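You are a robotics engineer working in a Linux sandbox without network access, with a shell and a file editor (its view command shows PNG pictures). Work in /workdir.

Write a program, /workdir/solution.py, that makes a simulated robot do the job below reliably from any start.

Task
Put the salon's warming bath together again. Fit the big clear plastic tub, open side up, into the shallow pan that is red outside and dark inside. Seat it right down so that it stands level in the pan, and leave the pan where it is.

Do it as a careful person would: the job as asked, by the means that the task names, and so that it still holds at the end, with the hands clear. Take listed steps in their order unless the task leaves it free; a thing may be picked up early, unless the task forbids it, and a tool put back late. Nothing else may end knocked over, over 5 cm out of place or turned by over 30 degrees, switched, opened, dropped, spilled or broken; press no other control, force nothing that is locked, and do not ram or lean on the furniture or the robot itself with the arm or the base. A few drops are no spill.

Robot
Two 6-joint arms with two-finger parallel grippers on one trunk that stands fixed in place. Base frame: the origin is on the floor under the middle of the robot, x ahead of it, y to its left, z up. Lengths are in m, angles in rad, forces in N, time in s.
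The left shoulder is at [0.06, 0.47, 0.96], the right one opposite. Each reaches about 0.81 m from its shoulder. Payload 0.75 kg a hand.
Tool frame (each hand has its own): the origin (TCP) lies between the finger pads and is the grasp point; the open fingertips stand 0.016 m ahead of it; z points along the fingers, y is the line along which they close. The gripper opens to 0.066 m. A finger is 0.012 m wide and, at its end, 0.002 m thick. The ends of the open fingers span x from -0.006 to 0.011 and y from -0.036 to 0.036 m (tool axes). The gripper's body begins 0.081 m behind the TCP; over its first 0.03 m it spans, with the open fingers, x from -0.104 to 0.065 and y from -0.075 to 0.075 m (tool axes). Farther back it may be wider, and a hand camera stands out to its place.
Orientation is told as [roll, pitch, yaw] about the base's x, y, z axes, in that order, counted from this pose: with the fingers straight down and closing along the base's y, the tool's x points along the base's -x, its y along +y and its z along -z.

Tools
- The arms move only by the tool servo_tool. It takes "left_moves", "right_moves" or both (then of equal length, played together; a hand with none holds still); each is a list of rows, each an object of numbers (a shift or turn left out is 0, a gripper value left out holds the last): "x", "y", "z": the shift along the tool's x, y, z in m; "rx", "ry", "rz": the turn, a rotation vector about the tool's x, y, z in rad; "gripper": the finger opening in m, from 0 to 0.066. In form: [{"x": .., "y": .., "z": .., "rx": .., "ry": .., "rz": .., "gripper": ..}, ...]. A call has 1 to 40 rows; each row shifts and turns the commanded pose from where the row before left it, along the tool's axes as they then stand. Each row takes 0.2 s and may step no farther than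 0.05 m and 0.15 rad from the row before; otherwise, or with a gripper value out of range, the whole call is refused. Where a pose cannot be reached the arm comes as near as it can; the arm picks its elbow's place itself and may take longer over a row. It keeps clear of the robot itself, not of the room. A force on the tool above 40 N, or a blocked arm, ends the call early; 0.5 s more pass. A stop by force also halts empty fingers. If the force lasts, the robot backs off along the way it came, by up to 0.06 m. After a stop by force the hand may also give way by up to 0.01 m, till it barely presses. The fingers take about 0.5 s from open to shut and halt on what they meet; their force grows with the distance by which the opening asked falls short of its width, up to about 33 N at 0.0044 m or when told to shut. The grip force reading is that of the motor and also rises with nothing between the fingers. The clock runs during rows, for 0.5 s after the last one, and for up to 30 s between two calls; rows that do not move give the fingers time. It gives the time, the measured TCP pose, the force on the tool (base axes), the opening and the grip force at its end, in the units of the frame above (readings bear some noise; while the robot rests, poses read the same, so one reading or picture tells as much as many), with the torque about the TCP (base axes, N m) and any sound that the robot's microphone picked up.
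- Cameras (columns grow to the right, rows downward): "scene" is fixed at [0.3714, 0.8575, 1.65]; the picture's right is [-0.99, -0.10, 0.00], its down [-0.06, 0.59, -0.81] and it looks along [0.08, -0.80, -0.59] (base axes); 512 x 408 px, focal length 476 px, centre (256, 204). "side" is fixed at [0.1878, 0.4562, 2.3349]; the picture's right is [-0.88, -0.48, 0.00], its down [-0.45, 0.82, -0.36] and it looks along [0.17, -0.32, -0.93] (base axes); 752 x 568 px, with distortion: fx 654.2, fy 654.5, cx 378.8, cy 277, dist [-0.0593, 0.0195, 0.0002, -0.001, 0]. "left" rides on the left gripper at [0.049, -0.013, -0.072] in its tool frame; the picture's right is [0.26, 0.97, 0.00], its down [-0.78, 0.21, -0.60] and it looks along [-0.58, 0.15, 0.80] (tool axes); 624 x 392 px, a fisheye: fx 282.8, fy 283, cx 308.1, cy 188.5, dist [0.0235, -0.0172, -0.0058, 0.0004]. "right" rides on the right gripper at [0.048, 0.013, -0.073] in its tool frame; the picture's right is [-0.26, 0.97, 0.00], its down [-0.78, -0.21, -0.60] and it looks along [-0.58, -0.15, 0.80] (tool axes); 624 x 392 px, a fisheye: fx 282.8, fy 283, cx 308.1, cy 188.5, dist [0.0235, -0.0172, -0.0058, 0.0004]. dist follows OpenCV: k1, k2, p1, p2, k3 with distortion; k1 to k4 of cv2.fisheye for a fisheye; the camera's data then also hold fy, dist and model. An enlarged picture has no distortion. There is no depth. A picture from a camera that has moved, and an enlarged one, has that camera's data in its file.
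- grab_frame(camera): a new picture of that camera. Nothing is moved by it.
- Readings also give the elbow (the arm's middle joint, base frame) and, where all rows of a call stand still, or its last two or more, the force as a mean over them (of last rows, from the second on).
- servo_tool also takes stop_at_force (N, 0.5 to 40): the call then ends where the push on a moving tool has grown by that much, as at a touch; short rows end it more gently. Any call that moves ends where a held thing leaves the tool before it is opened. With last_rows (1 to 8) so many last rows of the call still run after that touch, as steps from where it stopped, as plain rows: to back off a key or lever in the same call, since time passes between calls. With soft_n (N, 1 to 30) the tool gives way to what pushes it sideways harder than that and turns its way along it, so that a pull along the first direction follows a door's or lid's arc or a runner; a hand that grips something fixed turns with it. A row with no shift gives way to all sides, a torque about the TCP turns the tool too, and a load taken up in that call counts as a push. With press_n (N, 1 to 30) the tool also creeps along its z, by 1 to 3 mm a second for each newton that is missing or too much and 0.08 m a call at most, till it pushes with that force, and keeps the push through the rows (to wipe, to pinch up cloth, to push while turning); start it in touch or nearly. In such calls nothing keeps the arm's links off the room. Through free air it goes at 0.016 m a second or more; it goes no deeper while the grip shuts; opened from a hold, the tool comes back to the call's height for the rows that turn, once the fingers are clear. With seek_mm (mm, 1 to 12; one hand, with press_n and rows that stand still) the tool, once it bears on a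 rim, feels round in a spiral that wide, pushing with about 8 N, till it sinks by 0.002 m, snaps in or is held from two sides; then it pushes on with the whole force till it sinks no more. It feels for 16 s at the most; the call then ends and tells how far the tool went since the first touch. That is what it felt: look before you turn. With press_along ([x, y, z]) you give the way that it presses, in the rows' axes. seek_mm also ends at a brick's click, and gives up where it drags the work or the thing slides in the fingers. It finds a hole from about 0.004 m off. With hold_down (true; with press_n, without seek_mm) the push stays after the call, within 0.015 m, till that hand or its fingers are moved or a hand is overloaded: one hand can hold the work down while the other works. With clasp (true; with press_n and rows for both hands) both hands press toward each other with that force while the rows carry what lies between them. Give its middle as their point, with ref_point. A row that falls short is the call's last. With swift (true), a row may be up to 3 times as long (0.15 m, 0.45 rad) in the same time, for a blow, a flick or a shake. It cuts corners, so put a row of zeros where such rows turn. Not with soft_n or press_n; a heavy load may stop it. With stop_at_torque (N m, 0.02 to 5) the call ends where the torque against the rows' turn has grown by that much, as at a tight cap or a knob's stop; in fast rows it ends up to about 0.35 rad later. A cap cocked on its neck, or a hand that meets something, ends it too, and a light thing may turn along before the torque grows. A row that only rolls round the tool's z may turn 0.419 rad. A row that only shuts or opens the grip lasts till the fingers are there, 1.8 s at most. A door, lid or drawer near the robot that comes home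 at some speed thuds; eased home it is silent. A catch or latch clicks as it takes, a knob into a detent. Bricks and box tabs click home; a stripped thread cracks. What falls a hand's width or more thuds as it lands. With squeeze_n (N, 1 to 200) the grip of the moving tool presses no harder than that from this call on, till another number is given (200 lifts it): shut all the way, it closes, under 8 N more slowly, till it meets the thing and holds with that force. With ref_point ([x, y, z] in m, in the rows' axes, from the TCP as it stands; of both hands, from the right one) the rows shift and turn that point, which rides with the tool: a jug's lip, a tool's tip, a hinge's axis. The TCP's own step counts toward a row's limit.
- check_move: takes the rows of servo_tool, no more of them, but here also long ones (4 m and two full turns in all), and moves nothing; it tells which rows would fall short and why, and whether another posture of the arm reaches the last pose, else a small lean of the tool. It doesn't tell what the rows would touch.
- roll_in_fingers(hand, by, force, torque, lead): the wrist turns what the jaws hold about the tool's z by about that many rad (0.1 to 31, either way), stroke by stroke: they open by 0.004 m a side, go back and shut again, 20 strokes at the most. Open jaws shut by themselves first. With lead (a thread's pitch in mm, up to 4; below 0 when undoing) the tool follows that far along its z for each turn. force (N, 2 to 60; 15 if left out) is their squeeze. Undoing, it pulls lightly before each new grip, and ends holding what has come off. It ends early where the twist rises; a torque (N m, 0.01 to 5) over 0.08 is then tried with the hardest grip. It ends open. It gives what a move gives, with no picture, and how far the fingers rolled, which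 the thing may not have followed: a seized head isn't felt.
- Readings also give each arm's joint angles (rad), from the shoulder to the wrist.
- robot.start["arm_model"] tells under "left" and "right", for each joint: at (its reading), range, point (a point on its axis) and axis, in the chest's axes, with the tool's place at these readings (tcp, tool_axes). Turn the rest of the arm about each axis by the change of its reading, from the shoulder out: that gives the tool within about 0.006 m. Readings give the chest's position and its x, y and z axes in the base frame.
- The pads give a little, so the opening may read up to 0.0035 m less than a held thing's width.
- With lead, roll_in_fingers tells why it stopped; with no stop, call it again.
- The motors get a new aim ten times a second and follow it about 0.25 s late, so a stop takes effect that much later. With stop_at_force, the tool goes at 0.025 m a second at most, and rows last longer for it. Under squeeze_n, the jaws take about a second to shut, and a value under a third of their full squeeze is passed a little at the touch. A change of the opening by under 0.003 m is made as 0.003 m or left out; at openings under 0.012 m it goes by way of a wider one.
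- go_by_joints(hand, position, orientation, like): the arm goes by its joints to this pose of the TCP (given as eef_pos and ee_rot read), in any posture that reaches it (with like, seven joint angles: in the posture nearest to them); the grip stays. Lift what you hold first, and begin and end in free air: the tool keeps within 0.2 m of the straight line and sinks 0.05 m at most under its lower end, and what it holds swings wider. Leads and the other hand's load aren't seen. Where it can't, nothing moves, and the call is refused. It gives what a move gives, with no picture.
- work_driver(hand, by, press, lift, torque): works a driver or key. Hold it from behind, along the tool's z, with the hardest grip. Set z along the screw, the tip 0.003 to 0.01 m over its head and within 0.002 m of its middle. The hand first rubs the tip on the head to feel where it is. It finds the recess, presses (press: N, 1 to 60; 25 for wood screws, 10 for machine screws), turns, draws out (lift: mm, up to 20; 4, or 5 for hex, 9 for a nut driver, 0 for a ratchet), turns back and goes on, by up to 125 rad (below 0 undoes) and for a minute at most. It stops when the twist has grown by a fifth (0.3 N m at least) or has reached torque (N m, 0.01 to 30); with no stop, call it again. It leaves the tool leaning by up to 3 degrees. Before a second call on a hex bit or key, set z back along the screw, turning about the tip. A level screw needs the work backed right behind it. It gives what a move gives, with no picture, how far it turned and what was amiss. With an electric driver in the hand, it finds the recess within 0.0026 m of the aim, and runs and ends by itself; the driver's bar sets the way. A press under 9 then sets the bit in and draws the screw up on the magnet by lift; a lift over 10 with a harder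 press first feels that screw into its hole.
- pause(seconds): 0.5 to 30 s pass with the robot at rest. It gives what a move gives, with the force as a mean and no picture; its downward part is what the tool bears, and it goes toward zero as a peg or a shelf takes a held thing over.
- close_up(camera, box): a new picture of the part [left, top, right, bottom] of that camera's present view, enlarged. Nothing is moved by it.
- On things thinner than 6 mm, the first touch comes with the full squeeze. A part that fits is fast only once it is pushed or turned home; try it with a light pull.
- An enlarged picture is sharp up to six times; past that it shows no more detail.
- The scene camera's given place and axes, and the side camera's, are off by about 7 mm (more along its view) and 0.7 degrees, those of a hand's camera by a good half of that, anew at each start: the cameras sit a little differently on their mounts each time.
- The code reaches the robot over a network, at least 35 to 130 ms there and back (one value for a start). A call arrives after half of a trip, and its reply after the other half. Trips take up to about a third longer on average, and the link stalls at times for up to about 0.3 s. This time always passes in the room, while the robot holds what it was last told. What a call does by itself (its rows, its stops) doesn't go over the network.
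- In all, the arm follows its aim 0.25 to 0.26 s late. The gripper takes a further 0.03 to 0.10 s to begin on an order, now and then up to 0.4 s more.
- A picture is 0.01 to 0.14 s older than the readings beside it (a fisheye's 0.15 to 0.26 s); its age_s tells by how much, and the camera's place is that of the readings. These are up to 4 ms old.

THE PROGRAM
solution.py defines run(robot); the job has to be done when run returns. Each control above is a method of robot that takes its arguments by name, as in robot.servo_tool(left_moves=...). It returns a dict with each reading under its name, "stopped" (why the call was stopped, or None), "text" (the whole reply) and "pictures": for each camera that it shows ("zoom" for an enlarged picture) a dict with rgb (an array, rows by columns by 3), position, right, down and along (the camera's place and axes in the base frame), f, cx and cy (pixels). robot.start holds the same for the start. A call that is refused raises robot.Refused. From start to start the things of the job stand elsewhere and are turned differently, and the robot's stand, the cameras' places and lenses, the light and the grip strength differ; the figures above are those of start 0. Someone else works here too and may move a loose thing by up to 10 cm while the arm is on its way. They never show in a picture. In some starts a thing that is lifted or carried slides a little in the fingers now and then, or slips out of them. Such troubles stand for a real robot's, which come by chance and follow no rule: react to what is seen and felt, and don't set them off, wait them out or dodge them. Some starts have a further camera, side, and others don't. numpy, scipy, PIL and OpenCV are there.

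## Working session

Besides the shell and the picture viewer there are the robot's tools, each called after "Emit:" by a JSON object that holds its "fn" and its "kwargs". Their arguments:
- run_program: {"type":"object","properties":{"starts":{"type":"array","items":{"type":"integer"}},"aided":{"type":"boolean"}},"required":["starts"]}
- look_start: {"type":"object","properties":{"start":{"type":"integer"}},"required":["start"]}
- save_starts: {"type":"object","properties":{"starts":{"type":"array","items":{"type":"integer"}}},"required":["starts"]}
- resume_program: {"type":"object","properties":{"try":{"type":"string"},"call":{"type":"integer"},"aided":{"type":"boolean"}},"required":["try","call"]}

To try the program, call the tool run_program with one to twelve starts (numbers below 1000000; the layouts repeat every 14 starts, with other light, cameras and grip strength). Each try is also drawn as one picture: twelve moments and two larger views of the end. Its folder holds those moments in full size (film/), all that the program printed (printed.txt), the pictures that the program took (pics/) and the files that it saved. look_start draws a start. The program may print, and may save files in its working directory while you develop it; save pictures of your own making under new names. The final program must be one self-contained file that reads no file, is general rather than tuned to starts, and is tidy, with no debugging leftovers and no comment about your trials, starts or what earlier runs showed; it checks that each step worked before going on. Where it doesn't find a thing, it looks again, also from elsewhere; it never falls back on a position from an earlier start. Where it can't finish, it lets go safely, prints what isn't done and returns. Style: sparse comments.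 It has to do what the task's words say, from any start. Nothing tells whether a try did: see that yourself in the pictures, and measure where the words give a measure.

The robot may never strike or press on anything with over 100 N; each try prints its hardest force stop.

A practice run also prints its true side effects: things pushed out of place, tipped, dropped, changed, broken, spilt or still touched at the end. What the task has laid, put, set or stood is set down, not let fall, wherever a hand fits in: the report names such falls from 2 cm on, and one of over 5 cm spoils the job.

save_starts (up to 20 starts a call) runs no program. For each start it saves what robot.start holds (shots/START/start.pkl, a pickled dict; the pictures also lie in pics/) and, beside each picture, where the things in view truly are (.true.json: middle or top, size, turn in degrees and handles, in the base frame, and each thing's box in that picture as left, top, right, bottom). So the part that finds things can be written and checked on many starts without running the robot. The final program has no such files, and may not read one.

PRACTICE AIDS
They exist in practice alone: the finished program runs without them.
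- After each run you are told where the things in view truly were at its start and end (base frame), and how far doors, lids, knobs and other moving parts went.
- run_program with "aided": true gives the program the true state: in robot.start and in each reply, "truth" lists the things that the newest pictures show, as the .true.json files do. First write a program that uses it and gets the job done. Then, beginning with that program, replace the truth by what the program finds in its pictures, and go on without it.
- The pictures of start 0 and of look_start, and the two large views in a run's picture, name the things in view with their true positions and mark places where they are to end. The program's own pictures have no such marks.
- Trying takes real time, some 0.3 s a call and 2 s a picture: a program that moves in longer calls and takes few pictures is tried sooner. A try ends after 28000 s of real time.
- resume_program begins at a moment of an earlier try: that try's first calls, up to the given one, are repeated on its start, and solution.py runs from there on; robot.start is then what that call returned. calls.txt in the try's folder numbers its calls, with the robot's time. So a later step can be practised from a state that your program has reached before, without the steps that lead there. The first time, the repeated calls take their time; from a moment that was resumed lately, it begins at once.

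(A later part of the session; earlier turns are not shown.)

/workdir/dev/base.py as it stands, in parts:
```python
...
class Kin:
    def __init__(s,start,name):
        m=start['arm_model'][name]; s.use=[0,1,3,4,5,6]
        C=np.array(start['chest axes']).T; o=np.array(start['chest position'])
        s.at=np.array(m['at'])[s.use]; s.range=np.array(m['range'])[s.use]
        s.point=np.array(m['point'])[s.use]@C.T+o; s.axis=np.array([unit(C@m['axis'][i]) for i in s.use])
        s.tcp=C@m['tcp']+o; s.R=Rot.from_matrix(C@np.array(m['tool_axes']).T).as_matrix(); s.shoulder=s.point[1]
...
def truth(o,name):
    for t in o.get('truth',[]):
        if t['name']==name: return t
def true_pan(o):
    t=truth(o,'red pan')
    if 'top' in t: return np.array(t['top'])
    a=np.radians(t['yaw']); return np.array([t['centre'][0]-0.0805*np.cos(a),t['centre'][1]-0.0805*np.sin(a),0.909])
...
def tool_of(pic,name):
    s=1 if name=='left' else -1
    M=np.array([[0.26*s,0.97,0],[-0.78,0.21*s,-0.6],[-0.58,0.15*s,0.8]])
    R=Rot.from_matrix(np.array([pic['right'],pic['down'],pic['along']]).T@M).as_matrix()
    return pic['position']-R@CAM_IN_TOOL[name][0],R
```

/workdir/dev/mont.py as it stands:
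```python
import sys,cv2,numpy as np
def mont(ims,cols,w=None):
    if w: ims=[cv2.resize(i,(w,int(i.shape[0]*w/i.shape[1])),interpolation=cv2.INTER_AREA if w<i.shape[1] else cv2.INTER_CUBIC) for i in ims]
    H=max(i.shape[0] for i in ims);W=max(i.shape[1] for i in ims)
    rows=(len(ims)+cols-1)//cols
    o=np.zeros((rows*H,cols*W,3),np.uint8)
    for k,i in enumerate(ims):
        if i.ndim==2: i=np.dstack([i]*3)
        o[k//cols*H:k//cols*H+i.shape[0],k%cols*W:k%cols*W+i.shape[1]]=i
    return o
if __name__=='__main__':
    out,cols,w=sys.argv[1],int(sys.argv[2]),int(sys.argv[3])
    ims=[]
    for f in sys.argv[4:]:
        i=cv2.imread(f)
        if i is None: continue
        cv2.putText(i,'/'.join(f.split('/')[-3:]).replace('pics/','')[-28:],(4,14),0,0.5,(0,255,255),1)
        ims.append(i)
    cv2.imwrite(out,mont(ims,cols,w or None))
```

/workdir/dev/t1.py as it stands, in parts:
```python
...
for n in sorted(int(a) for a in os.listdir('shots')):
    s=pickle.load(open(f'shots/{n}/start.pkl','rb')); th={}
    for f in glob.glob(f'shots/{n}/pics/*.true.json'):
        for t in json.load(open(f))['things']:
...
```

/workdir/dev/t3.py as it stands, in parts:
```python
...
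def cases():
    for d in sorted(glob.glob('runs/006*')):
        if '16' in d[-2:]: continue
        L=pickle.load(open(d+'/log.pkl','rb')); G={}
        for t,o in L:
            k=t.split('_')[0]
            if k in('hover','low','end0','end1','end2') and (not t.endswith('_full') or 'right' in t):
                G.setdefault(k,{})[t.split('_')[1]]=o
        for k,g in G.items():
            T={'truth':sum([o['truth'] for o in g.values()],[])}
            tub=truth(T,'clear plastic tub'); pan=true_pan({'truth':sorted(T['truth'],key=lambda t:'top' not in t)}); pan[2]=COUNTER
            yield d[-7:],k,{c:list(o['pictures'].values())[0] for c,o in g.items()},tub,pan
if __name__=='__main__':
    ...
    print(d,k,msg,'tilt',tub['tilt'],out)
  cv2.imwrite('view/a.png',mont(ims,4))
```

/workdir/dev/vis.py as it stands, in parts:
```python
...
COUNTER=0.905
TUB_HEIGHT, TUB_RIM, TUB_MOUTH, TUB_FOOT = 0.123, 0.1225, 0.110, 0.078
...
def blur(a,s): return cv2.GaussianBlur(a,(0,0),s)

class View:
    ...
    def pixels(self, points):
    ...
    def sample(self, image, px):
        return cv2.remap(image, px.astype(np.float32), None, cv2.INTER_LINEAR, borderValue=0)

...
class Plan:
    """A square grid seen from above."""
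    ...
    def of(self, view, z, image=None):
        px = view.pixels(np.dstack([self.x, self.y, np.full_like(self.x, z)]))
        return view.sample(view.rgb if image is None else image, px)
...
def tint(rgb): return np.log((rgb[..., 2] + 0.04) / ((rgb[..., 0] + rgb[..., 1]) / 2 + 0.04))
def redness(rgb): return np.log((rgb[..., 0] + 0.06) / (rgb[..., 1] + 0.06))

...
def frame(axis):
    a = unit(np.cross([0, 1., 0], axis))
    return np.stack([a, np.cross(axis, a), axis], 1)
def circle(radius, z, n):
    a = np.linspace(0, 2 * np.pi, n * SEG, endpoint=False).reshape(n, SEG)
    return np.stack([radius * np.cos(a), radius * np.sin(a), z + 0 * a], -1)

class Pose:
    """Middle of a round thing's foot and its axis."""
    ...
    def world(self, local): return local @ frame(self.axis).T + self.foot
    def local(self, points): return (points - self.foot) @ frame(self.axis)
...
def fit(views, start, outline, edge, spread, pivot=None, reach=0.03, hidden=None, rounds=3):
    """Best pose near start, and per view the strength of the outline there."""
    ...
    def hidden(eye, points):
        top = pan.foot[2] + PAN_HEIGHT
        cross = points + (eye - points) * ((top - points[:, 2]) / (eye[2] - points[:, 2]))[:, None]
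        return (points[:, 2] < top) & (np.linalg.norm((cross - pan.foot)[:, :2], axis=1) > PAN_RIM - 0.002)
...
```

```bash
cd /workdir; cat > dev/t4.py <<'E'
import sys,glob,pickle,json,os,time; sys.path.insert(0,'dev')
from vis import *
from base import true_pan
from mont import mont
def load(n):
    s=pickle.load(open(f'shots/{n}/start.pkl','rb')); th={}
    for f in glob.glob(f'shots/{n}/pics/*.true.json'):
        for t in json.load(open(f))['things']:
            if t['name'] not in th or 'top' in t: th[t['name']]=t
    tub=np.array(th['clear plastic tub']['centre'][:2]); pan=true_pan({'truth':list(th.values())})[:2]
    return s,tub,pan,th
if __name__=='__main__':
    plan=Plan((0.15,-0.4),(0.95,0.6),0.003); ims=[]
    for n in [0,2,3,18,5,6,7,8,9,10,11,12,13]:
        s,tub,pan,th=load(n)
        sh=np.array([0.06,-0.47]); 
        print(n,tub,pan,'tub-Rsh %.3f'%np.linalg.norm(tub-sh),'pan-Rsh %.3f'%np.linalg.norm(pan-sh),'tub-Lsh %.3f'%np.linalg.norm(tub-sh*[1,-1]),'pan-Lsh %.3f'%np.linalg.norm(pan-sh*[1,-1]), th.get('blonde wig',{}).get('centre'),s['chest position'])
        im=np.clip(plan.of(View(s['pictures']['side']),COUNTER)*200,0,255).astype(np.uint8)[...,::-1].copy()
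        P=lambda p:(int((p[0]-0.15)/0.003),int((p[1]+0.4)/0.003))
        cv2.circle(im,P(tub),26,(0,255,0),1); cv2.circle(im,P(pan),39,(0,255,255),1); cv2.circle(im,P(sh),int(.7/.003),(255,0,0),1)
        im=im[::-1].copy(); cv2.putText(im,str(n),(4,16),0,0.6,(0,255,255),2); ims.append(im)
    cv2.imwrite('view/a.png',mont(ims[:12],6))
E
python3 dev/t4.py
```

```text
0 [0.381 0.288] [ 0.725 -0.21 ] tub-Rsh 0.823 pan-Rsh 0.714 tub-Lsh 0.369 pan-Lsh 0.951 [0.673, 0.249, 1.031] [-0.0, -0.0, 0.9599]
2 [0.381 0.283] [ 0.689 -0.18 ] tub-Rsh 0.819 pan-Rsh 0.693 tub-Lsh 0.371 pan-Lsh 0.905 [0.673, 0.299, 1.031] [-0.0001, 0.0001, 0.9599]
3 [0.424 0.296] [ 0.744 -0.213] tub-Rsh 0.848 pan-Rsh 0.731 tub-Lsh 0.403 pan-Lsh 0.967 None [-0.0001, -0.0001, 0.9601]
18 [0.367 0.366] [ 0.725 -0.16 ] tub-Rsh 0.891 pan-Rsh 0.734 tub-Lsh 0.324 pan-Lsh 0.916 [0.673, 0.299, 1.031] [0.0002, 0.0002, 0.9602]
5 [0.392 0.251] [ 0.725 -0.21 ] tub-Rsh 0.794 pan-Rsh 0.714 tub-Lsh 0.398 pan-Lsh 0.951 [0.673, 0.249, 1.031] [-0.0, -0.0, 0.96]
6 [0.349 0.2  ] [ 0.725 -0.16 ] tub-Rsh 0.730 pan-Rsh 0.734 tub-Lsh 0.396 pan-Lsh 0.916 [0.673, 0.299, 1.031] [-0.0, -0.0001, 0.9601]
7 [0.37  0.327] [ 0.725 -0.16 ] tub-Rsh 0.855 pan-Rsh 0.734 tub-Lsh 0.341 pan-Lsh 0.916 [0.673, 0.299, 1.031] [0.0, 0.0, 0.9601]
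8 [0.39  0.297] [ 0.725 -0.16 ] tub-Rsh 0.835 pan-Rsh 0.734 tub-Lsh 0.373 pan-Lsh 0.916 None [0.0002, -0.0001, 0.9601]
9 [0.37  0.284] [ 0.725 -0.16 ] tub-Rsh 0.815 pan-Rsh 0.734 tub-Lsh 0.362 pan-Lsh 0.916 [0.673, 0.299, 1.031] [0.0, -0.0003, 0.96]
10 [0.381 0.288] [ 0.725 -0.16 ] tub-Rsh 0.823 pan-Rsh 0.734 tub-Lsh 0.369 pan-Lsh 0.916 [0.673, 0.299, 1.031] [0.0001, 0.0002, 0.9598]
11 [0.381 0.366] [ 0.725 -0.16 ] tub-Rsh 0.896 pan-Rsh 0.734 tub-Lsh 0.337 pan-Lsh 0.916 [0.673, 0.299, 1.031] [0.0, 0.0, 0.9601]
12 [0.381 0.257] [ 0.725 -0.26 ] tub-Rsh 0.795 pan-Rsh 0.697 tub-Lsh 0.385 pan-Lsh 0.987 [0.673, 0.199, 1.031] [0.0, -0.0, 0.96]
13 [0.392 0.311] [ 0.699 -0.173] tub-Rsh 0.849 pan-Rsh 0.705 tub-Lsh 0.368 pan-Lsh 0.907 [0.673, 0.299, 1.031] [0.0, 0.0, 0.9601]
```

View /workdir/view/a.png

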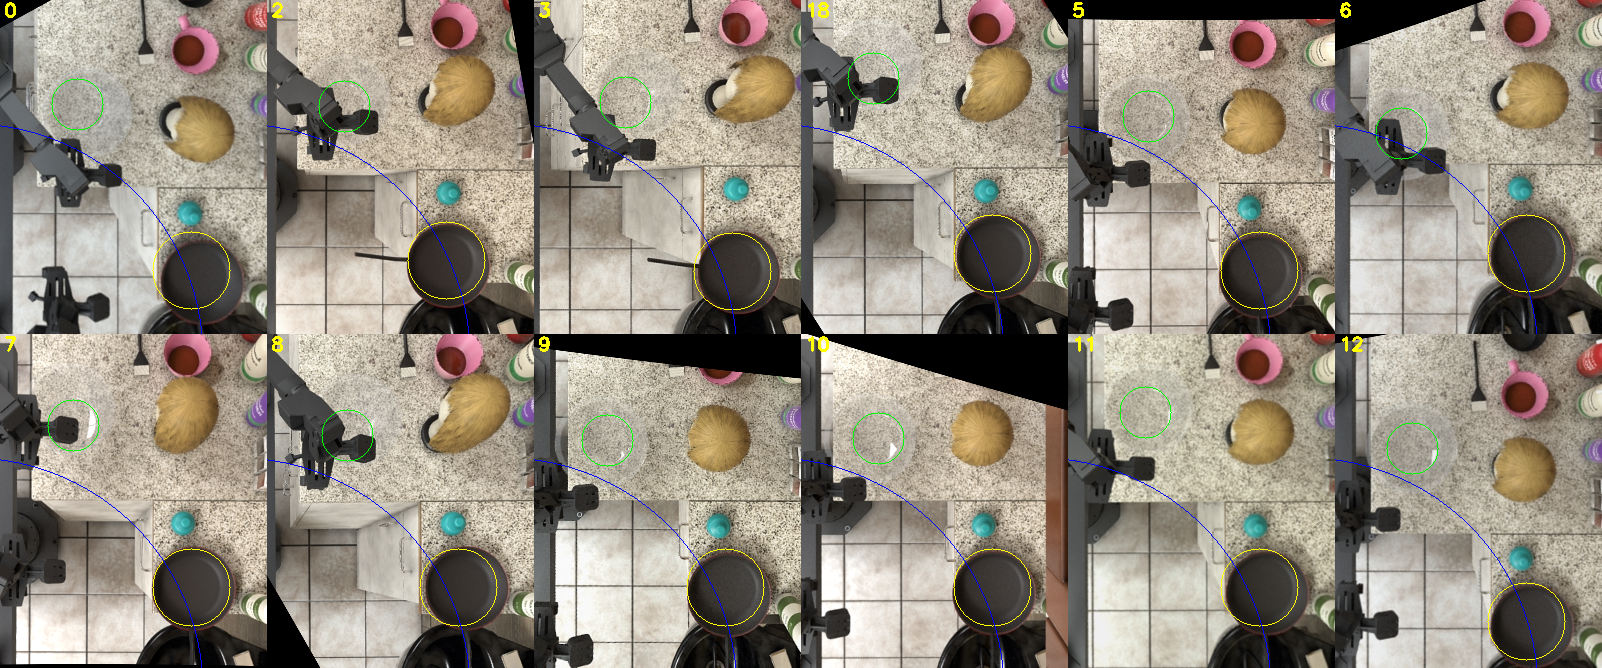

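```bash
cd /workdir; cat > dev/t5.py <<'E'
import sys,glob,pickle,json,os,time; sys.path.insert(0,'dev')
from vis import *
from mont import mont
ims=[]
for d,tag in (('006_start3','Lpre0'),('006_start12','Rpre'),('006_start18','Rup')):
    L=dict(pickle.load(open(f'runs/{d}/log.pkl','rb'))); p=list(L[tag]['pictures'].values())[0]
    v=View(p); t=tint(blur(v.rgb,1.5)); t=t-np.median(t)
    ims+=[p['rgb'][...,::-1],np.clip(128+t*1000,0,255).astype(np.uint8)]
cv2.imwrite('view/a.png',mont(ims,2))
E
python3 dev/t5.py
```

```text
(no output)
```

View /workdir/view/a.png

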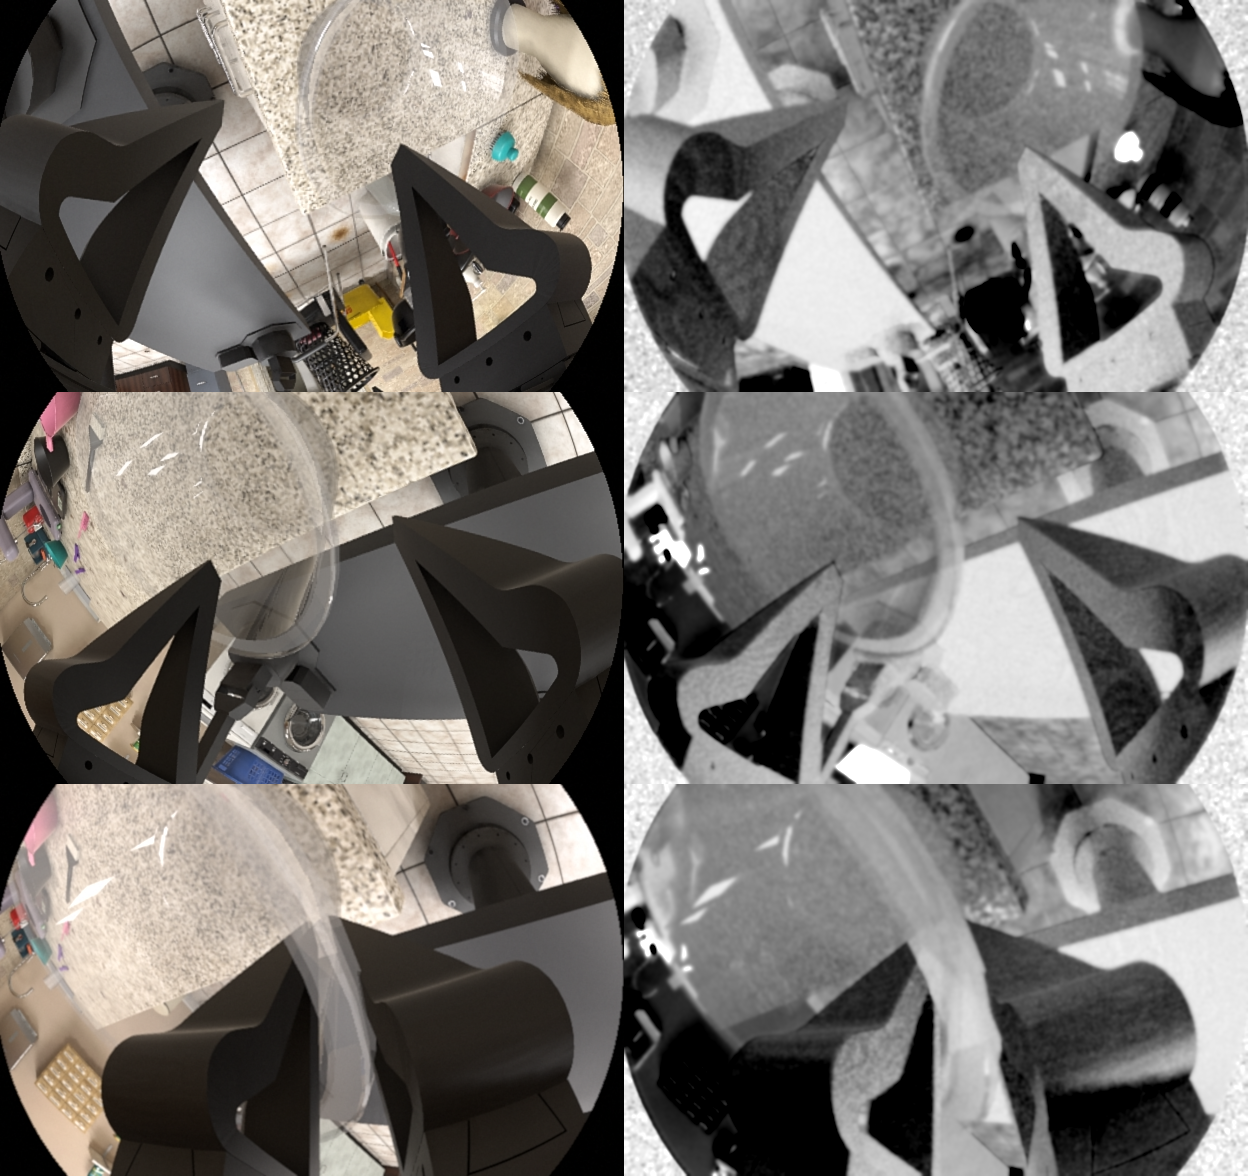

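```bash
cd /workdir; cat > dev/t5.py <<'E'
import sys,glob,pickle,json,os,time; sys.path.insert(0,'dev')
from vis import *
from mont import mont
ims=[]
for d,tag in (('006_start3','Lpre0'),('006_start12','Rpre'),('006_start18','low_right_full'),('006_start18','low_scene'),('006_start3','low_left'),('006_start3','end0_side')):
    L=dict(pickle.load(open(f'runs/{d}/log.pkl','rb'))); p=list(L[tag]['pictures'].values())[0]
    v=View(p); s=blur(v.rgb,1.5); g=s.mean(2); m=(g>0.6)&(g<1.1)
    hp=(s-blur(s,5))[m]
    ratio=np.median(s[m][:,2]/s[m][:,:2].mean(1))
    print(tag,p['rgb'].shape,v.white,ratio,np.median(s[m],0))
    f=s[...,2]-ratio*s[...,:2].mean(2)
    for i in (p['rgb'][...,::-1],np.clip(60+f*1200,0,255).astype(np.uint8)):
        k=min(400/i.shape[1],300/i.shape[0]); ims.append(cv2.resize(i,None,fx=k,fy=k,interpolation=cv2.INTER_AREA))
cv2.imwrite('view/a.png',mont(ims,4))
E
python3 dev/t5.py
```

```text
Lpre0 (392, 624, 3) 199.75645446777344 0.8985717 [0.9686128  0.90727323 0.82617044]
Rpre (392, 624, 3) 185.33729553222656 0.8841479 [0.9940629  0.9299475  0.84722036]
low_right_full (392, 624, 3) 172.37413024902344 0.8850109 [0.95147085 0.8866316  0.81848127]
low_scene (408, 512, 3) 193.40699768066406 0.89109856 [0.9479686  0.89303327 0.805092  ]
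low_left (624, 624, 3) 186.7945556640625 0.8847679 [0.86312664 0.7918943  0.724176  ]
end0_side (567, 752, 3) 169.34815979003906 0.86286896 [0.855817  0.8090376 0.7254612]
```

View /workdir/view/a.png

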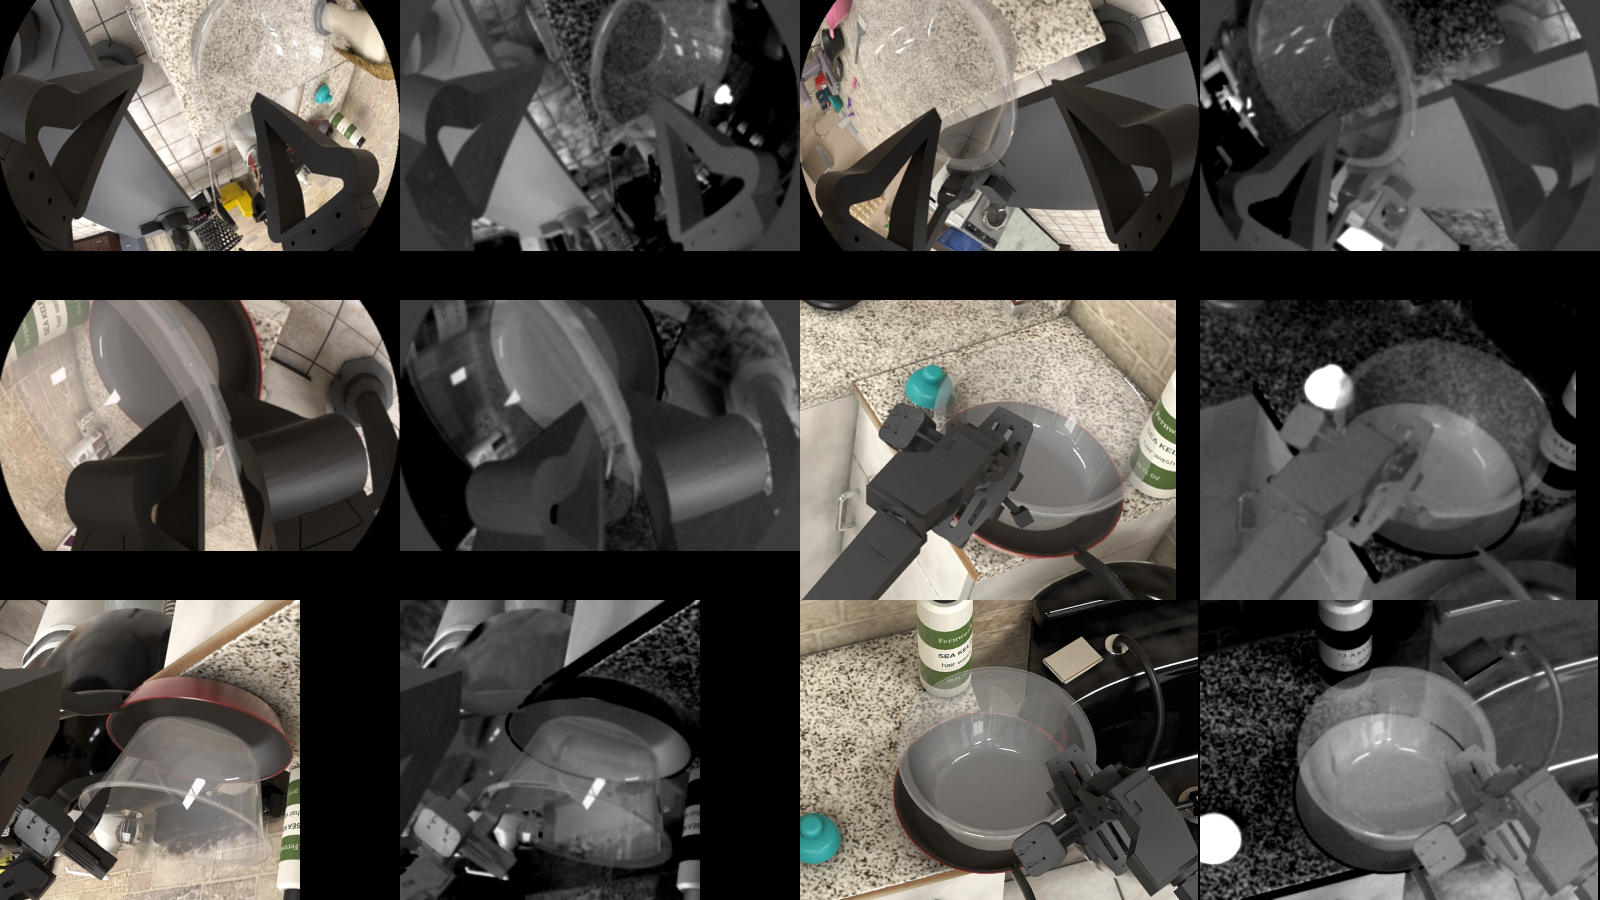

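```bash
cd /workdir; cat > dev/t6.py <<'E'
import sys,glob,pickle,json,os,time; sys.path.insert(0,'dev')
from vis import *
from t4 import load
np.set_printoptions(suppress=True,linewidth=200,precision=3)
for n in [0,5,9,10,11,12,13,14,19,23,26]:
    s,tub,pan,th=load(n)
    for c in ('scene','side'):
        v=View(s['pictures'][c])
        p,h,k=fit([v],Pose([*tub,COUNTER]),tub_outline,haze_edge,[0.02,0.02,0.01,0.01,0.01],reach=0.03)
        plan=Plan(p.foot[:2]-0.17,p.foot[:2]+0.17,0.002)
        im=blur(plan.of(v,p.foot[2]+TUB_HEIGHT),1.5); r=np.hypot(plan.x-p.foot[0],plan.y-p.foot[1])
        ok=(im.mean(2)>0.55)&(np.abs(redness(im))<0.2)
        ok=cv2.erode(ok.astype(np.uint8),np.ones((9,9)))>0
        ins=im[ok&(r>0.1)&(r<0.12)]; out=im[ok&(r>0.127)&(r<0.16)]
        hp=(im-blur(im,6))[ok&(r>0.13)&(r<0.16)]
        d=np.median(ins,0)-np.median(out,0); C=np.cov(hp.T); w=np.linalg.solve(C,d); w/=w[2]
        snr=lambda w:(w@d)/np.sqrt(w@C@w)
        m=np.median(out,0); wt=np.array([-.5*(m[2]+.04)/(m[:2].mean()+.04)]*2+[1])
        print(n,c,'out',m,'d',d,'w',w,'snr best %.1f tint %.1f B-RG %.1f B-G %.1f B-R %.1f'%(snr(w),snr(wt),snr(np.array([-.5,-.5,1])),snr(np.array([0,-1,1])),snr(np.array([-1,0,1]))),'hit %.2f'%(h/k)[0])
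E
python3 dev/t6.py
```

```text
0 scene out [1.063 0.986 0.904] d [-0.02  -0.007  0.007] w [-1.852  0.934  1.   ] snr best 3.0 tint 2.2 B-RG 2.5 B-G 2.3 B-R 2.6 hit 0.48
0 side out [0.904 0.884 0.818] d [-0.008  0.004  0.027] w [-1.391  0.396  1.   ] snr best 4.9 tint 4.3 B-RG 4.8 B-G 4.4 B-R 4.9 hit 0.67
5 scene out [1.046 0.983 0.897] d [0.054 0.054 0.066] w [ 0.859 -1.826  1.   ] snr best 3.3 tint 2.0 B-RG 1.9 B-G 2.4 B-R 1.6 hit 0.42
5 side out [0.942 0.883 0.791] d [-0.017 -0.004  0.018] w [-1.791  0.829  1.   ] snr best 5.3 tint 3.8 B-RG 4.8 B-G 4.3 B-R 5.0 hit 0.63
9 scene out [1.044 1.017 0.937] d [0.022 0.028 0.047] w [ 0.154 -1.144  1.   ] snr best 3.7 tint 2.9 B-RG 3.4 B-G 3.6 B-R 3.2 hit 0.39
9 side out [0.911 0.876 0.784] d [0.017 0.028 0.047] w [-0.71  -0.239  1.   ] snr best 4.4 tint 3.9 B-RG 4.0 B-G 3.7 B-R 4.1 hit 0.69
10 scene out [1.074 0.989 0.902] d [-0.058 -0.045 -0.028] w [-1.037  0.033  1.   ] snr best 3.5 tint 2.1 B-RG 3.5 B-G 3.2 B-R 3.5 hit 0.52
10 side out [0.966 0.91  0.822] d [-0.002  0.011  0.034] w [-1.255  0.31   1.   ] snr best 5.3 tint 4.2 B-RG 4.9 B-G 4.7 B-R 4.9 hit 0.66
11 scene out [1.022 0.995 0.894] d [0.048 0.065 0.089] w [-0.942 -0.036  1.   ] snr best 3.7 tint 3.2 B-RG 3.6 B-G 3.4 B-R 3.6 hit 0.33
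11 side out [0.987 0.96  0.856] d [-0.011 -0.002  0.015] w [-1.353  0.356  1.   ] snr best 3.4 tint 2.6 B-RG 3.2 B-G 2.9 B-R 3.4 hit 0.52
12 scene out [0.972 0.89  0.787] d [0.043 0.058 0.082] w [-0.884 -0.011  1.   ] snr best 4.8 tint 4.0 B-RG 3.1 B-G 3.0 B-R 3.1 hit 0.29
12 side out [0.862 0.829 0.757] d [-0.002  0.009  0.028] w [-1.634  0.64   1.   ] snr best 5.4 tint 4.0 B-RG 5.1 B-G 4.7 B-R 5.3 hit 0.70
13 scene out [0.994 0.963 0.893] d [-0.034 -0.024 -0.003] w [-0.963 -0.046  1.   ] snr best 4.9 tint 3.5 B-RG 4.9 B-G 4.7 B-R 4.9 hit 0.65
13 side out [1.031 0.995 0.916] d [-0.027 -0.013  0.011] w [-0.965 -0.021  1.   ] snr best 4.9 tint 3.8 B-RG 4.8 B-G 4.3 B-R 4.9 hit 0.53
14 scene out [0.989 0.95  0.843] d [-0.01   0.001  0.025] w [-1.6    0.618  1.   ] snr best 4.8 tint 3.5 B-RG 4.6 B-G 4.3 B-R 4.7 hit 0.74
14 side out [0.97  0.94  0.881] d [0.034 0.049 0.067] w [-1.883  0.874  1.   ] snr best 4.9 tint 3.6 B-RG 4.3 B-G 3.3 B-R 4.7 hit 0.58
19 scene out [0.945 0.921 0.854] d [0.157 0.174 0.202] w [-1.443  0.542  1.   ] snr best 3.9 tint 3.9 B-RG 3.6 B-G 3.4 B-R 3.7 hit 0.35
19 side out [0.938 0.87  0.761] d [-0.004  0.007  0.028] w [-1.76   0.867  1.   ] snr best 4.8 tint 3.8 B-RG 3.9 B-G 3.6 B-R 4.0 hit 0.70
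23 scene out [1.026 0.986 0.888] d [-0.023 -0.019 -0.009] w [ 0.242 -1.229  1.   ] snr best 1.8 tint 1.1 B-RG 1.6 B-G 1.7 B-R 1.5 hit 0.59
23 side out [1.028 0.951 0.824] d [-0.019 -0.006  0.02 ] w [-0.529 -0.39   1.   ] snr best 5.0 tint 4.0 B-RG 4.2 B-G 4.1 B-R 4.2 hit 0.54
26 scene out [1.046 0.992 0.901] d [-0.057 -0.046 -0.023] w [-0.821 -0.23   1.   ] snr best 4.2 tint 2.6 B-RG 4.1 B-G 3.9 B-R 4.0 hit 0.64
26 side out [0.986 0.935 0.842] d [-0.005  0.009  0.035] w [-0.504 -0.448  1.   ] snr best 5.4 tint 4.5 B-RG 4.9 B-G 4.6 B-R 5.0 hit 0.47
```

```bash
cd /workdir; cat > dev/t7.py <<'E'
import sys,glob,pickle,json,os,time; sys.path.insert(0,'dev')
import vis
from vis import *
from base import true_pan, truth, rot_of, tool_of
from mont import mont
vis.TUB_MOUTH=0.114
def tint2(rgb): return rgb[...,2]-0.75*rgb[...,0]-0.25*rgb[...,1]
vis.tint=tint2
ims=[]
def polar(v,p,z):
    a=np.linspace(0,2*np.pi,180,endpoint=False); e=p.local(v.eye); a=a+np.arctan2(e[1],e[0])+np.pi
    r=np.arange(0.04,0.15,0.0005)
    P=np.dstack([np.cos(a)[None]*r[:,None],np.sin(a)[None]*r[:,None],np.full((len(r),len(a)),z)])
    t=v.sample(tint2(blur(v.rgb,0.8)),v.pixels(p.world(P)))
    im=np.clip(128+(t-np.median(t))*1500,0,255).astype(np.uint8); im=np.dstack([im]*3)
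    for rr in (0.07,0.08,0.11,0.1225): im[int((rr-0.04)/0.0005),::6]=(0,0,255)
    return im
for d,tag in (('006_start3','Lpre0'),('006_start12','Rpre'),('006_start18','Lpre'),('006_start25','Rpre0')):
    o=dict(pickle.load(open(f'runs/{d}/log.pkl','rb')))[tag]; name={'L':'left','R':'right'}[tag[0]]
    v=View(o['pictures'][name]); c=np.array(truth(o,'clear plastic tub')['centre']); c[2]=COUNTER; tcp=tool_of(v.pic,name)[0]
    p,h,n=fit([v],Pose(c),tub_outline,haze_edge,[0.03,0.03,0.005,0.06,0.06],pivot=tcp,reach=0.04)
    print(h,n,p.local(v.eye))
    ims+=[polar(v,p,TUB_HEIGHT),polar(v,p,0.003)]
from t4 import load
for n in (9,12,10,5):
    s,tub,pan,th=load(n); v=View(s['pictures']['side'])
    p,h,k=fit([v],Pose([*tub,COUNTER]),tub_outline,haze_edge,[0.02,0.02,0.01,0.01,0.01],reach=0.03); print(h,k,p.local(v.eye))
    ims+=[polar(v,p,TUB_HEIGHT),polar(v,p,0.003)]
cv2.imwrite('view/a.png',mont(ims,8))
E
python3 dev/t7.py
```

```text
[22.73955706] [40] [-0.15607674  0.11018891  0.27411333]
[23.38681773] [43] [-0.02691512 -0.17264563  0.21443214]
[27.26182715] [46] [-0.14880646  0.10064261  0.22200171]
[25.37858594] [44] [-0.02324766 -0.20656407  0.269165  ]
[22.66149475] [36] [0.15231417 0.09312217 1.10381757]
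[23.74941933] [36] [ 0.07017089 -0.02301926  1.16280527]
[22.25404376] [36] [0.16811843 0.00196648 1.13375569]
[21.19731112] [36] [0.05235378 0.07791953 1.11851665]
```

View /workdir/view/a.png

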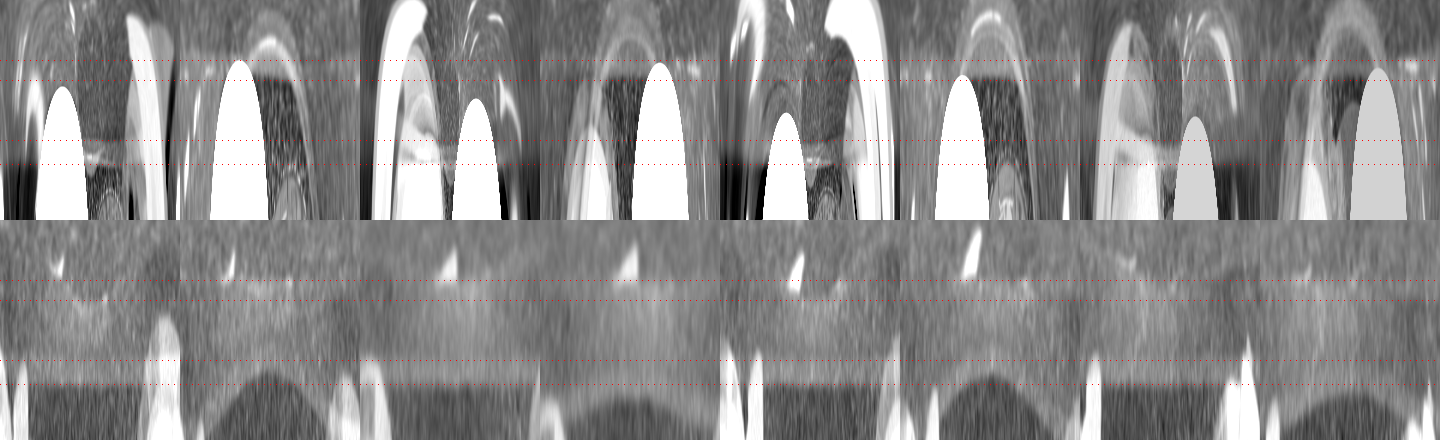

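```bash
cd /workdir; cat > dev/s1.py <<'E'
"""Fits the clear tub into the red pan."""
import cv2
import numpy as np
from scipy import ndimage as ndi
from scipy.spatial.transform import Rotation

UP = np.array([0.0, 0.0, 1.0])
COUNTER = 0.905
TUB_HEIGHT, TUB_RIM, TUB_MOUTH, TUB_FOOT, TUB_FLARE = 0.123, 0.1225, 0.114, 0.078, 0.286
PAN_HEIGHT, PAN_RIM, PAN_FLOOR = 0.0435, 0.116, 0.004
SEG = 6  # sample points along each short piece of an outline


def unit(v):
    v = np.asarray(v, float)
    return v / np.linalg.norm(v, axis=-1, keepdims=True)


def flat(v):
    return np.array([v[0], v[1], 0.0])


def apart(a, b):
    return float(np.hypot(a[0] - b[0], a[1] - b[1]))


def turn(vector):
    return cv2.Rodrigues(np.asarray(vector, float))[0]


def turn_of(matrix):
    return Rotation.from_matrix(matrix).as_rotvec()


def turn_between(a, b):
    axis = np.cross(a, b)
    return turn(axis * np.arccos(np.clip(a @ b, -1, 1)) / (np.linalg.norm(axis) + 1e-12))


def blur(image, sigma):
    return cv2.GaussianBlur(image, (0, 0), sigma)


class Pose:
    """A round thing: the middle of its foot and its axis."""

    def __init__(self, foot, axis=UP):
        self.foot, self.axis = np.array(foot, float), unit(axis)
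        self.frame = turn_between(UP, self.axis)
        self.tilt = float(np.arccos(min(self.axis[2], 1.0)))

    def at(self, height):
        return self.foot + height * self.axis

    def world(self, points):
        return points @ self.frame.T + self.foot

    def local(self, points):
        return (points - self.foot) @ self.frame

    def moved(self, change, pivot):
        rotation = turn([change[3], change[4], 0])
        return Pose(rotation @ (self.foot + change[:3] - pivot) + pivot, rotation @ self.axis)


class View:
    """A picture with its camera."""

    def __init__(self, picture):
        self.picture = picture
        self.eye = np.array(picture['position'], float)
        self.axes = np.array([picture['right'], picture['down'], picture['along']], float)
        rgb = picture['rgb'].astype(np.float32)
        self.size = np.array(rgb.shape[1::-1])
        self.rgb = rgb / max(float(np.percentile(blur(rgb.mean(2), 0.8), 85)), 30.0)

    def pixels(self, points):
        c = self.picture
        x, y, z = np.moveaxis((points - self.eye) @ self.axes.T, -1, 0)
        if c.get('model') == 'fisheye':
            r = np.hypot(x, y) + 1e-9
            t = np.minimum(np.arctan2(r, z), 1.5)
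            a, b = np.array([x, y]) * t * np.polyval([*c['dist'][::-1], 1], t * t) / r
        else:
            a, b = np.clip(np.array([x, y]) / np.maximum(z, 1e-3), -3, 3)
            if c.get('dist') is not None:
                k1, k2, p1, p2, k3 = c['dist']
                r2 = np.minimum(a * a + b * b, 1.5)
                s = 1 + r2 * (k1 + r2 * (k2 + r2 * k3))
                a, b = (a * s + 2 * p1 * a * b + p2 * (r2 + 2 * a * a),
                        b * s + 2 * p2 * a * b + p1 * (r2 + 2 * b * b))
        return np.stack([c['cx'] + c['f'] * a, c['cy'] + c.get('fy', c['f']) * b], -1) - 0.5

    def colours(self, pixels, sigma):
        return cv2.remap(blur(self.rgb, sigma), pixels.astype(np.float32), None, cv2.INTER_LINEAR)


def blueness(rgb):
    """Rises under the clear plastic, and hardly follows the counter's speckle."""
    return rgb[..., 2] - 0.75 * rgb[..., 0] - 0.25 * rgb[..., 1]


def redness(rgb):
    return np.log((rgb[..., 0] + 0.06) / (rgb[..., 1] + 0.06))


def circle(radius, height, pieces=36):
    a = np.linspace(0, 2 * np.pi, pieces * SEG, endpoint=False).reshape(pieces, SEG)
    return np.stack([radius * np.cos(a), radius * np.sin(a), np.full_like(a, height)], -1)


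def sides(strips, width):
    mean = ndi.uniform_filter1d(strips, width, 1, mode='nearest')
    return np.roll(mean, width // 2, 1), np.roll(mean, -(width // 2), 1)


def crest(step, low, high, width):
    step = np.maximum(step, 0)
    peak = ndi.maximum_filter1d(step, 2 * width + 1, 1) + 1e-6
    return np.clip((step - low) / (high - low), 0, 1) * (step / peak) ** 2

P=dict(lo=0.006,hi=0.026,w=7,lum=0.25,top=0.12,dlo=0.015,dhi=0.07)
class Tub:
    @staticmethod
    def outline(eye):
        """Pieces of edge seen from eye, and for each a point on its hazier side."""
        out = circle(1, 0)
        facing = out.mean(1) @ eye
        wall = TUB_FOOT + TUB_FLARE * (eye[2] - 0.004)
        rim = circle(TUB_RIM, TUB_HEIGHT - 0.001)
        rim[facing > TUB_RIM, :, 2] -= 0.002
        mouth = circle(TUB_MOUTH, TUB_HEIGHT)[facing > wall]
        foot = circle(TUB_FOOT, 0.003)[facing > wall]
        parts = [(rim, rim - 0.01 * out), (mouth, mouth + 0.01 * out[facing > wall]),
                 (foot, foot + 0.01 * (UP - out[facing > wall]))]
        if abs(wall) < 0.97 * np.hypot(eye[0], eye[1]):
            z = np.linspace(0.012, 0.096, 4 * SEG).reshape(4, SEG, 1)
            for sign in (-1, 1):
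                way = turn(UP * sign * np.arccos(wall / np.hypot(eye[0], eye[1]))) @ unit(flat(eye))
                side = (TUB_FOOT + TUB_FLARE * (z - 0.004)) * way + z * UP
                parts.append((side, side - 0.01 * way))
        return [np.concatenate(part) for part in zip(*parts)]

    @staticmethod
    def edge(strips):
        """The plastic makes a light background bluer and a dark one lighter."""
        bare, hazy = sides(strips, P['w'])
        a, b, bluer = bare.mean(2), hazy.mean(2), blueness(hazy - bare)
        slight = np.exp(-(bluer / P['top']) ** 4 - (np.log((b + 0.02) / (a + 0.02)) / P['lum']) ** 4)
        on_light = crest(bluer, P['lo'], P['hi'], 7) * (a > 0.35) * slight
        a, b = sides(strips.mean(2), 3)
        slight = np.exp(-((b - a) / 0.35) ** 4)
        on_dark = crest(b - a, P['dlo'], P['dhi'], 3) * (a > 0.02) * np.clip((0.6 - a) / 0.15, 0, 1) * slight
        return np.maximum(on_light, on_dark)


class Pan:
    @staticmethod
    def outline(eye):
        return circle(PAN_RIM, PAN_HEIGHT), circle(PAN_RIM + 0.01, PAN_HEIGHT)

    @staticmethod
    def edge(strips):
        grey, red = sides(strips, 3)
        return crest(redness(red) - redness(grey), 0.01, 0.1, 3) * (grey.mean(2) < 0.8) * (redness(grey) < 0.35)


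def edge_profiles(view, shape, pose, reach, hidden):
    """For each piece of outline in view: its place, its normal, and the edge strength across it by mm."""
    local, inner = shape.outline(pose.local(view.eye))
    points = pose.world(local)
    px = view.pixels(points)
    seen = ((px > 2) & (px < view.size - 3)).all((1, 2))
    if hidden:
        seen &= ~hidden(view.eye, points.mean(1))
    if seen.sum() < 3:
        return None
    local, points, px = local[seen], points[seen], px[seen]
    normal = unit(np.gradient(px, axis=1)[..., ::-1] * [1, -1] + 1e-9)
    normal *= np.sign(((view.pixels(pose.world(inner[seen])) - px) * normal).sum((1, 2)))[:, None, None]
    pitch = np.maximum(view.picture['f'] * 0.001 / np.linalg.norm(points.mean(1) - view.eye, axis=1), 0.6)
    across = np.arange(-int(reach * 1000) - 10, int(reach * 1000) + 11)
    grid = px[:, :, None] + (normal * pitch[:, None, None])[:, :, None] * across[:, None]
    sigma = np.clip(np.median(np.linalg.norm(px[:, -1] - px[:, 0], axis=1)) / SEG / 2.5, 0.5, 1.5)
    strips = view.colours(grid.reshape(-1, len(across), 2), float(sigma)).reshape(len(px), SEG, -1, 3)
    strength = shape.edge(strips.mean(1))
    strength[:, :7] = strength[:, -7:] = 0
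    return local[:, SEG // 2], normal[:, SEG // 2] / pitch[:, None], strength


def read_off(table, offsets):
    u = np.clip(offsets + table.shape[1] // 2, 0, table.shape[1] - 1.001)
    rows, i = np.arange(len(table)), u.astype(int)
    return table[rows, i] * (1 - (u - i)) + table[rows, i + 1] * (u - i)


def fit(views, shape, guess, spread, pivot=None, reach=0.04, hidden=None):
    """The pose near guess whose outline the views show best, and how plainly they show it.

    spread is the doubt of the guess: sideways, in height and in tilt about pivot."""
    rng = np.random.default_rng(0)
    spread = np.array(spread, float)[[0, 0, 1, 2, 2]]
    pivot = guess.foot if pivot is None else pivot
    change = np.zeros(5)
    for reach in np.geomspace(reach, 0.012, 3):
        pose = guess.moved(change, pivot)
        nudged = [guess.moved(change + step, pivot) for step in np.eye(5) * 1e-4]
        slopes, strengths = [], []
        for view in views:
            found = edge_profiles(view, shape, pose, reach, hidden)
            if found:
                local, normal, strength = found
                shifts = view.pixels(np.array([p.world(local) for p in nudged])) - view.pixels(pose.world(local))
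                slopes.append((shifts * normal).sum(2).T / 1e-4)
                strengths.append(strength)
        if not slopes:
            return guess, 0.0
        slope, strength = np.vstack(slopes), np.vstack(strengths)
        best = np.zeros((1, 5))
        for width in np.geomspace(reach * 500, 0.4, 9):
            scatter = np.linalg.inv(slope.T @ slope / len(slope) / width ** 2 + np.diag(spread ** -2.0))
            noise = rng.standard_normal((900, 5)) @ np.linalg.cholesky(scatter).T
            steps = np.vstack([best, best[rng.integers(len(best), size=900)] + noise])
            table = ndi.gaussian_filter1d(strength, max(width / 5, 0.8), 1)
            value = 2 * read_off(table, steps @ slope.T).sum(1) - 0.5 * (((change + steps) / spread) ** 2).sum(1)
            best = steps[np.argsort(-value)[:25]]
        change = change + best[0]
    table = ndi.maximum_filter1d(strength, 3, 1)
    beside = np.r_[-12:-3, 4:13][:, None]
    plain = read_off(table, slope @ best[0]) - read_off(table, slope @ best[0] + beside).mean(0)
    return guess.moved(change, pivot), float(plain.sum() / np.sqrt(len(plain) + 10))
E
cat > dev/t8.py <<'E'
import sys,glob,pickle,json,os,time; sys.path.insert(0,'dev')
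import s1
from s1 import *
from base import true_pan, truth, rot_of, tool_of
from t4 import load
np.set_printoptions(suppress=True,linewidth=200,precision=2)
D={'pre':[],'scene':[],'side':[],'hand':[]}
for d in sorted(glob.glob('runs/006*')):
    for t,o in pickle.load(open(d+'/log.pkl','rb')):
        if t[1:4]=='pre' and truth(o,'clear plastic tub') and not('16' in d[-2:] and t[0]=='R'):
            name={'L':'left','R':'right'}[t[0]]; v=View(o['pictures'][name]); c=np.array(truth(o,'clear plastic tub')['centre']); c[2]=COUNTER
            D['pre'].append((v,c,[0.03,0.005,0.06],tool_of(v.picture,name)[0]))
for n in sorted(int(a) for a in os.listdir('shots'))[:20]:
    s,tub,pan,th=load(n); c=np.array([*tub,COUNTER])
    for k in ('scene','side'): D[k].append((View(s['pictures'][k]),c,[0.02,0.01,0.01],None))
    k='right' if n%14==1 else 'left'; v=View(s['pictures'][k]); D['hand'].append((v,c,[0.03,0.005,0.06],tool_of(v.picture,k)[0]))
def ev(keys):
    rng=np.random.default_rng(1)
    for k in keys:
        T=[];F=[]
        for v,c,sp,pv in D[k]:
            p,h=fit([v],Tub,Pose(c+[0.008,0.008,0]),sp,pv); T.append(h)
            for i in range(3):
                a=rng.uniform(0,6.3); q,h=fit([v],Tub,Pose(c+rng.uniform(0.06,0.15)*np.array([np.cos(a),np.sin(a),0])),sp,pv)
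                if apart(q.at(.12),p.at(.12))>0.025: F.append(h)
        T=np.sort(T);F=np.sort(F)[::-1]
        print('  ',k,'true',T[:5],'med %.2f'%np.median(T),'false',F[:5],'med %.2f'%np.median(F),flush=True)
if __name__=='__main__':
    base=dict(s1.P)
    for ch in eval(sys.argv[1]):
        s1.P.update(base); s1.P.update(ch); print(ch); ev(sys.argv[2].split(','))
E
time python3 dev/t8.py "[{},dict(lo=0.01,hi=0.024),dict(w=11),dict(lum=0.15,top=0.08)]" pre,scene,side,hand
```

```text
{}
   pre true [1.3  2.24 2.42 2.59 2.67] med 2.90 false [1.75 1.74 1.65 1.61 1.57] med 1.11
   scene true [1.37 1.52 2.16 2.34 2.35] med 3.16 false [1.66 1.1  1.01 1.   0.73] med 0.42
   side true [2.21 2.22 2.28 2.45 2.5 ] med 3.00 false [0.86 0.84 0.79 0.69 0.67] med 0.40
   hand true [2.08 2.18 2.22 2.43 2.62] med 3.06 false [1.24 0.97 0.95 0.87 0.87] med 0.59
{'lo': 0.01, 'hi': 0.024}
   pre true [1.36 2.14 2.46 2.6  2.73] med 2.93 false [1.9  1.78 1.71 1.7  1.64] med 1.10
   scene true [1.34 1.42 2.26 2.32 2.38] med 3.11 false [1.39 1.03 0.95 0.88 0.84] med 0.45
   side true [2.28 2.28 2.33 2.36 2.54] med 3.02 false [0.81 0.79 0.76 0.61 0.6 ] med 0.36
   hand true [2.06 2.18 2.23 2.38 2.54] med 3.06 false [1.25 1.2  0.98 0.95 0.86] med 0.56
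{'w': 11}
   pre true [1.75 1.84 2.05 2.08 2.1 ] med 2.42 false [1.89 1.74 1.66 1.57 1.5 ] med 1.19
   scene true [1.03 1.29 1.8  2.04 2.05] med 2.62 false [1.08 1.03 0.93 0.86 0.85] med 0.44
   side true [2.01 2.07 2.32 2.4  2.4 ] med 2.83 false [0.85 0.79 0.78 0.77 0.73] med 0.39
   hand true [1.81 1.97 2.05 2.31 2.35] med 2.78 false [1.12 0.86 0.85 0.8  0.77] med 0.58
{'lum': 0.15, 'top': 0.08}
   pre true [1.49 1.71 1.93 2.03 2.14] med 2.43 false [1.56 1.54 1.51 1.49 1.49] med 1.01
   scene true [1.27 1.32 1.93 2.04 2.06] med 2.68 false [1.55 0.92 0.86 0.81 0.79] med 0.43
   side true [1.88 2.07 2.17 2.38 2.39] med 2.78 false [0.82 0.8  0.7  0.68 0.64] med 0.36
   hand true [1.87 2.02 2.06 2.25 2.29] med 2.81 false [1.17 0.92 0.87 0.85 0.72] med 0.55
real	1m57.514s
user	1m48.828s
sys	0m0.825s
```

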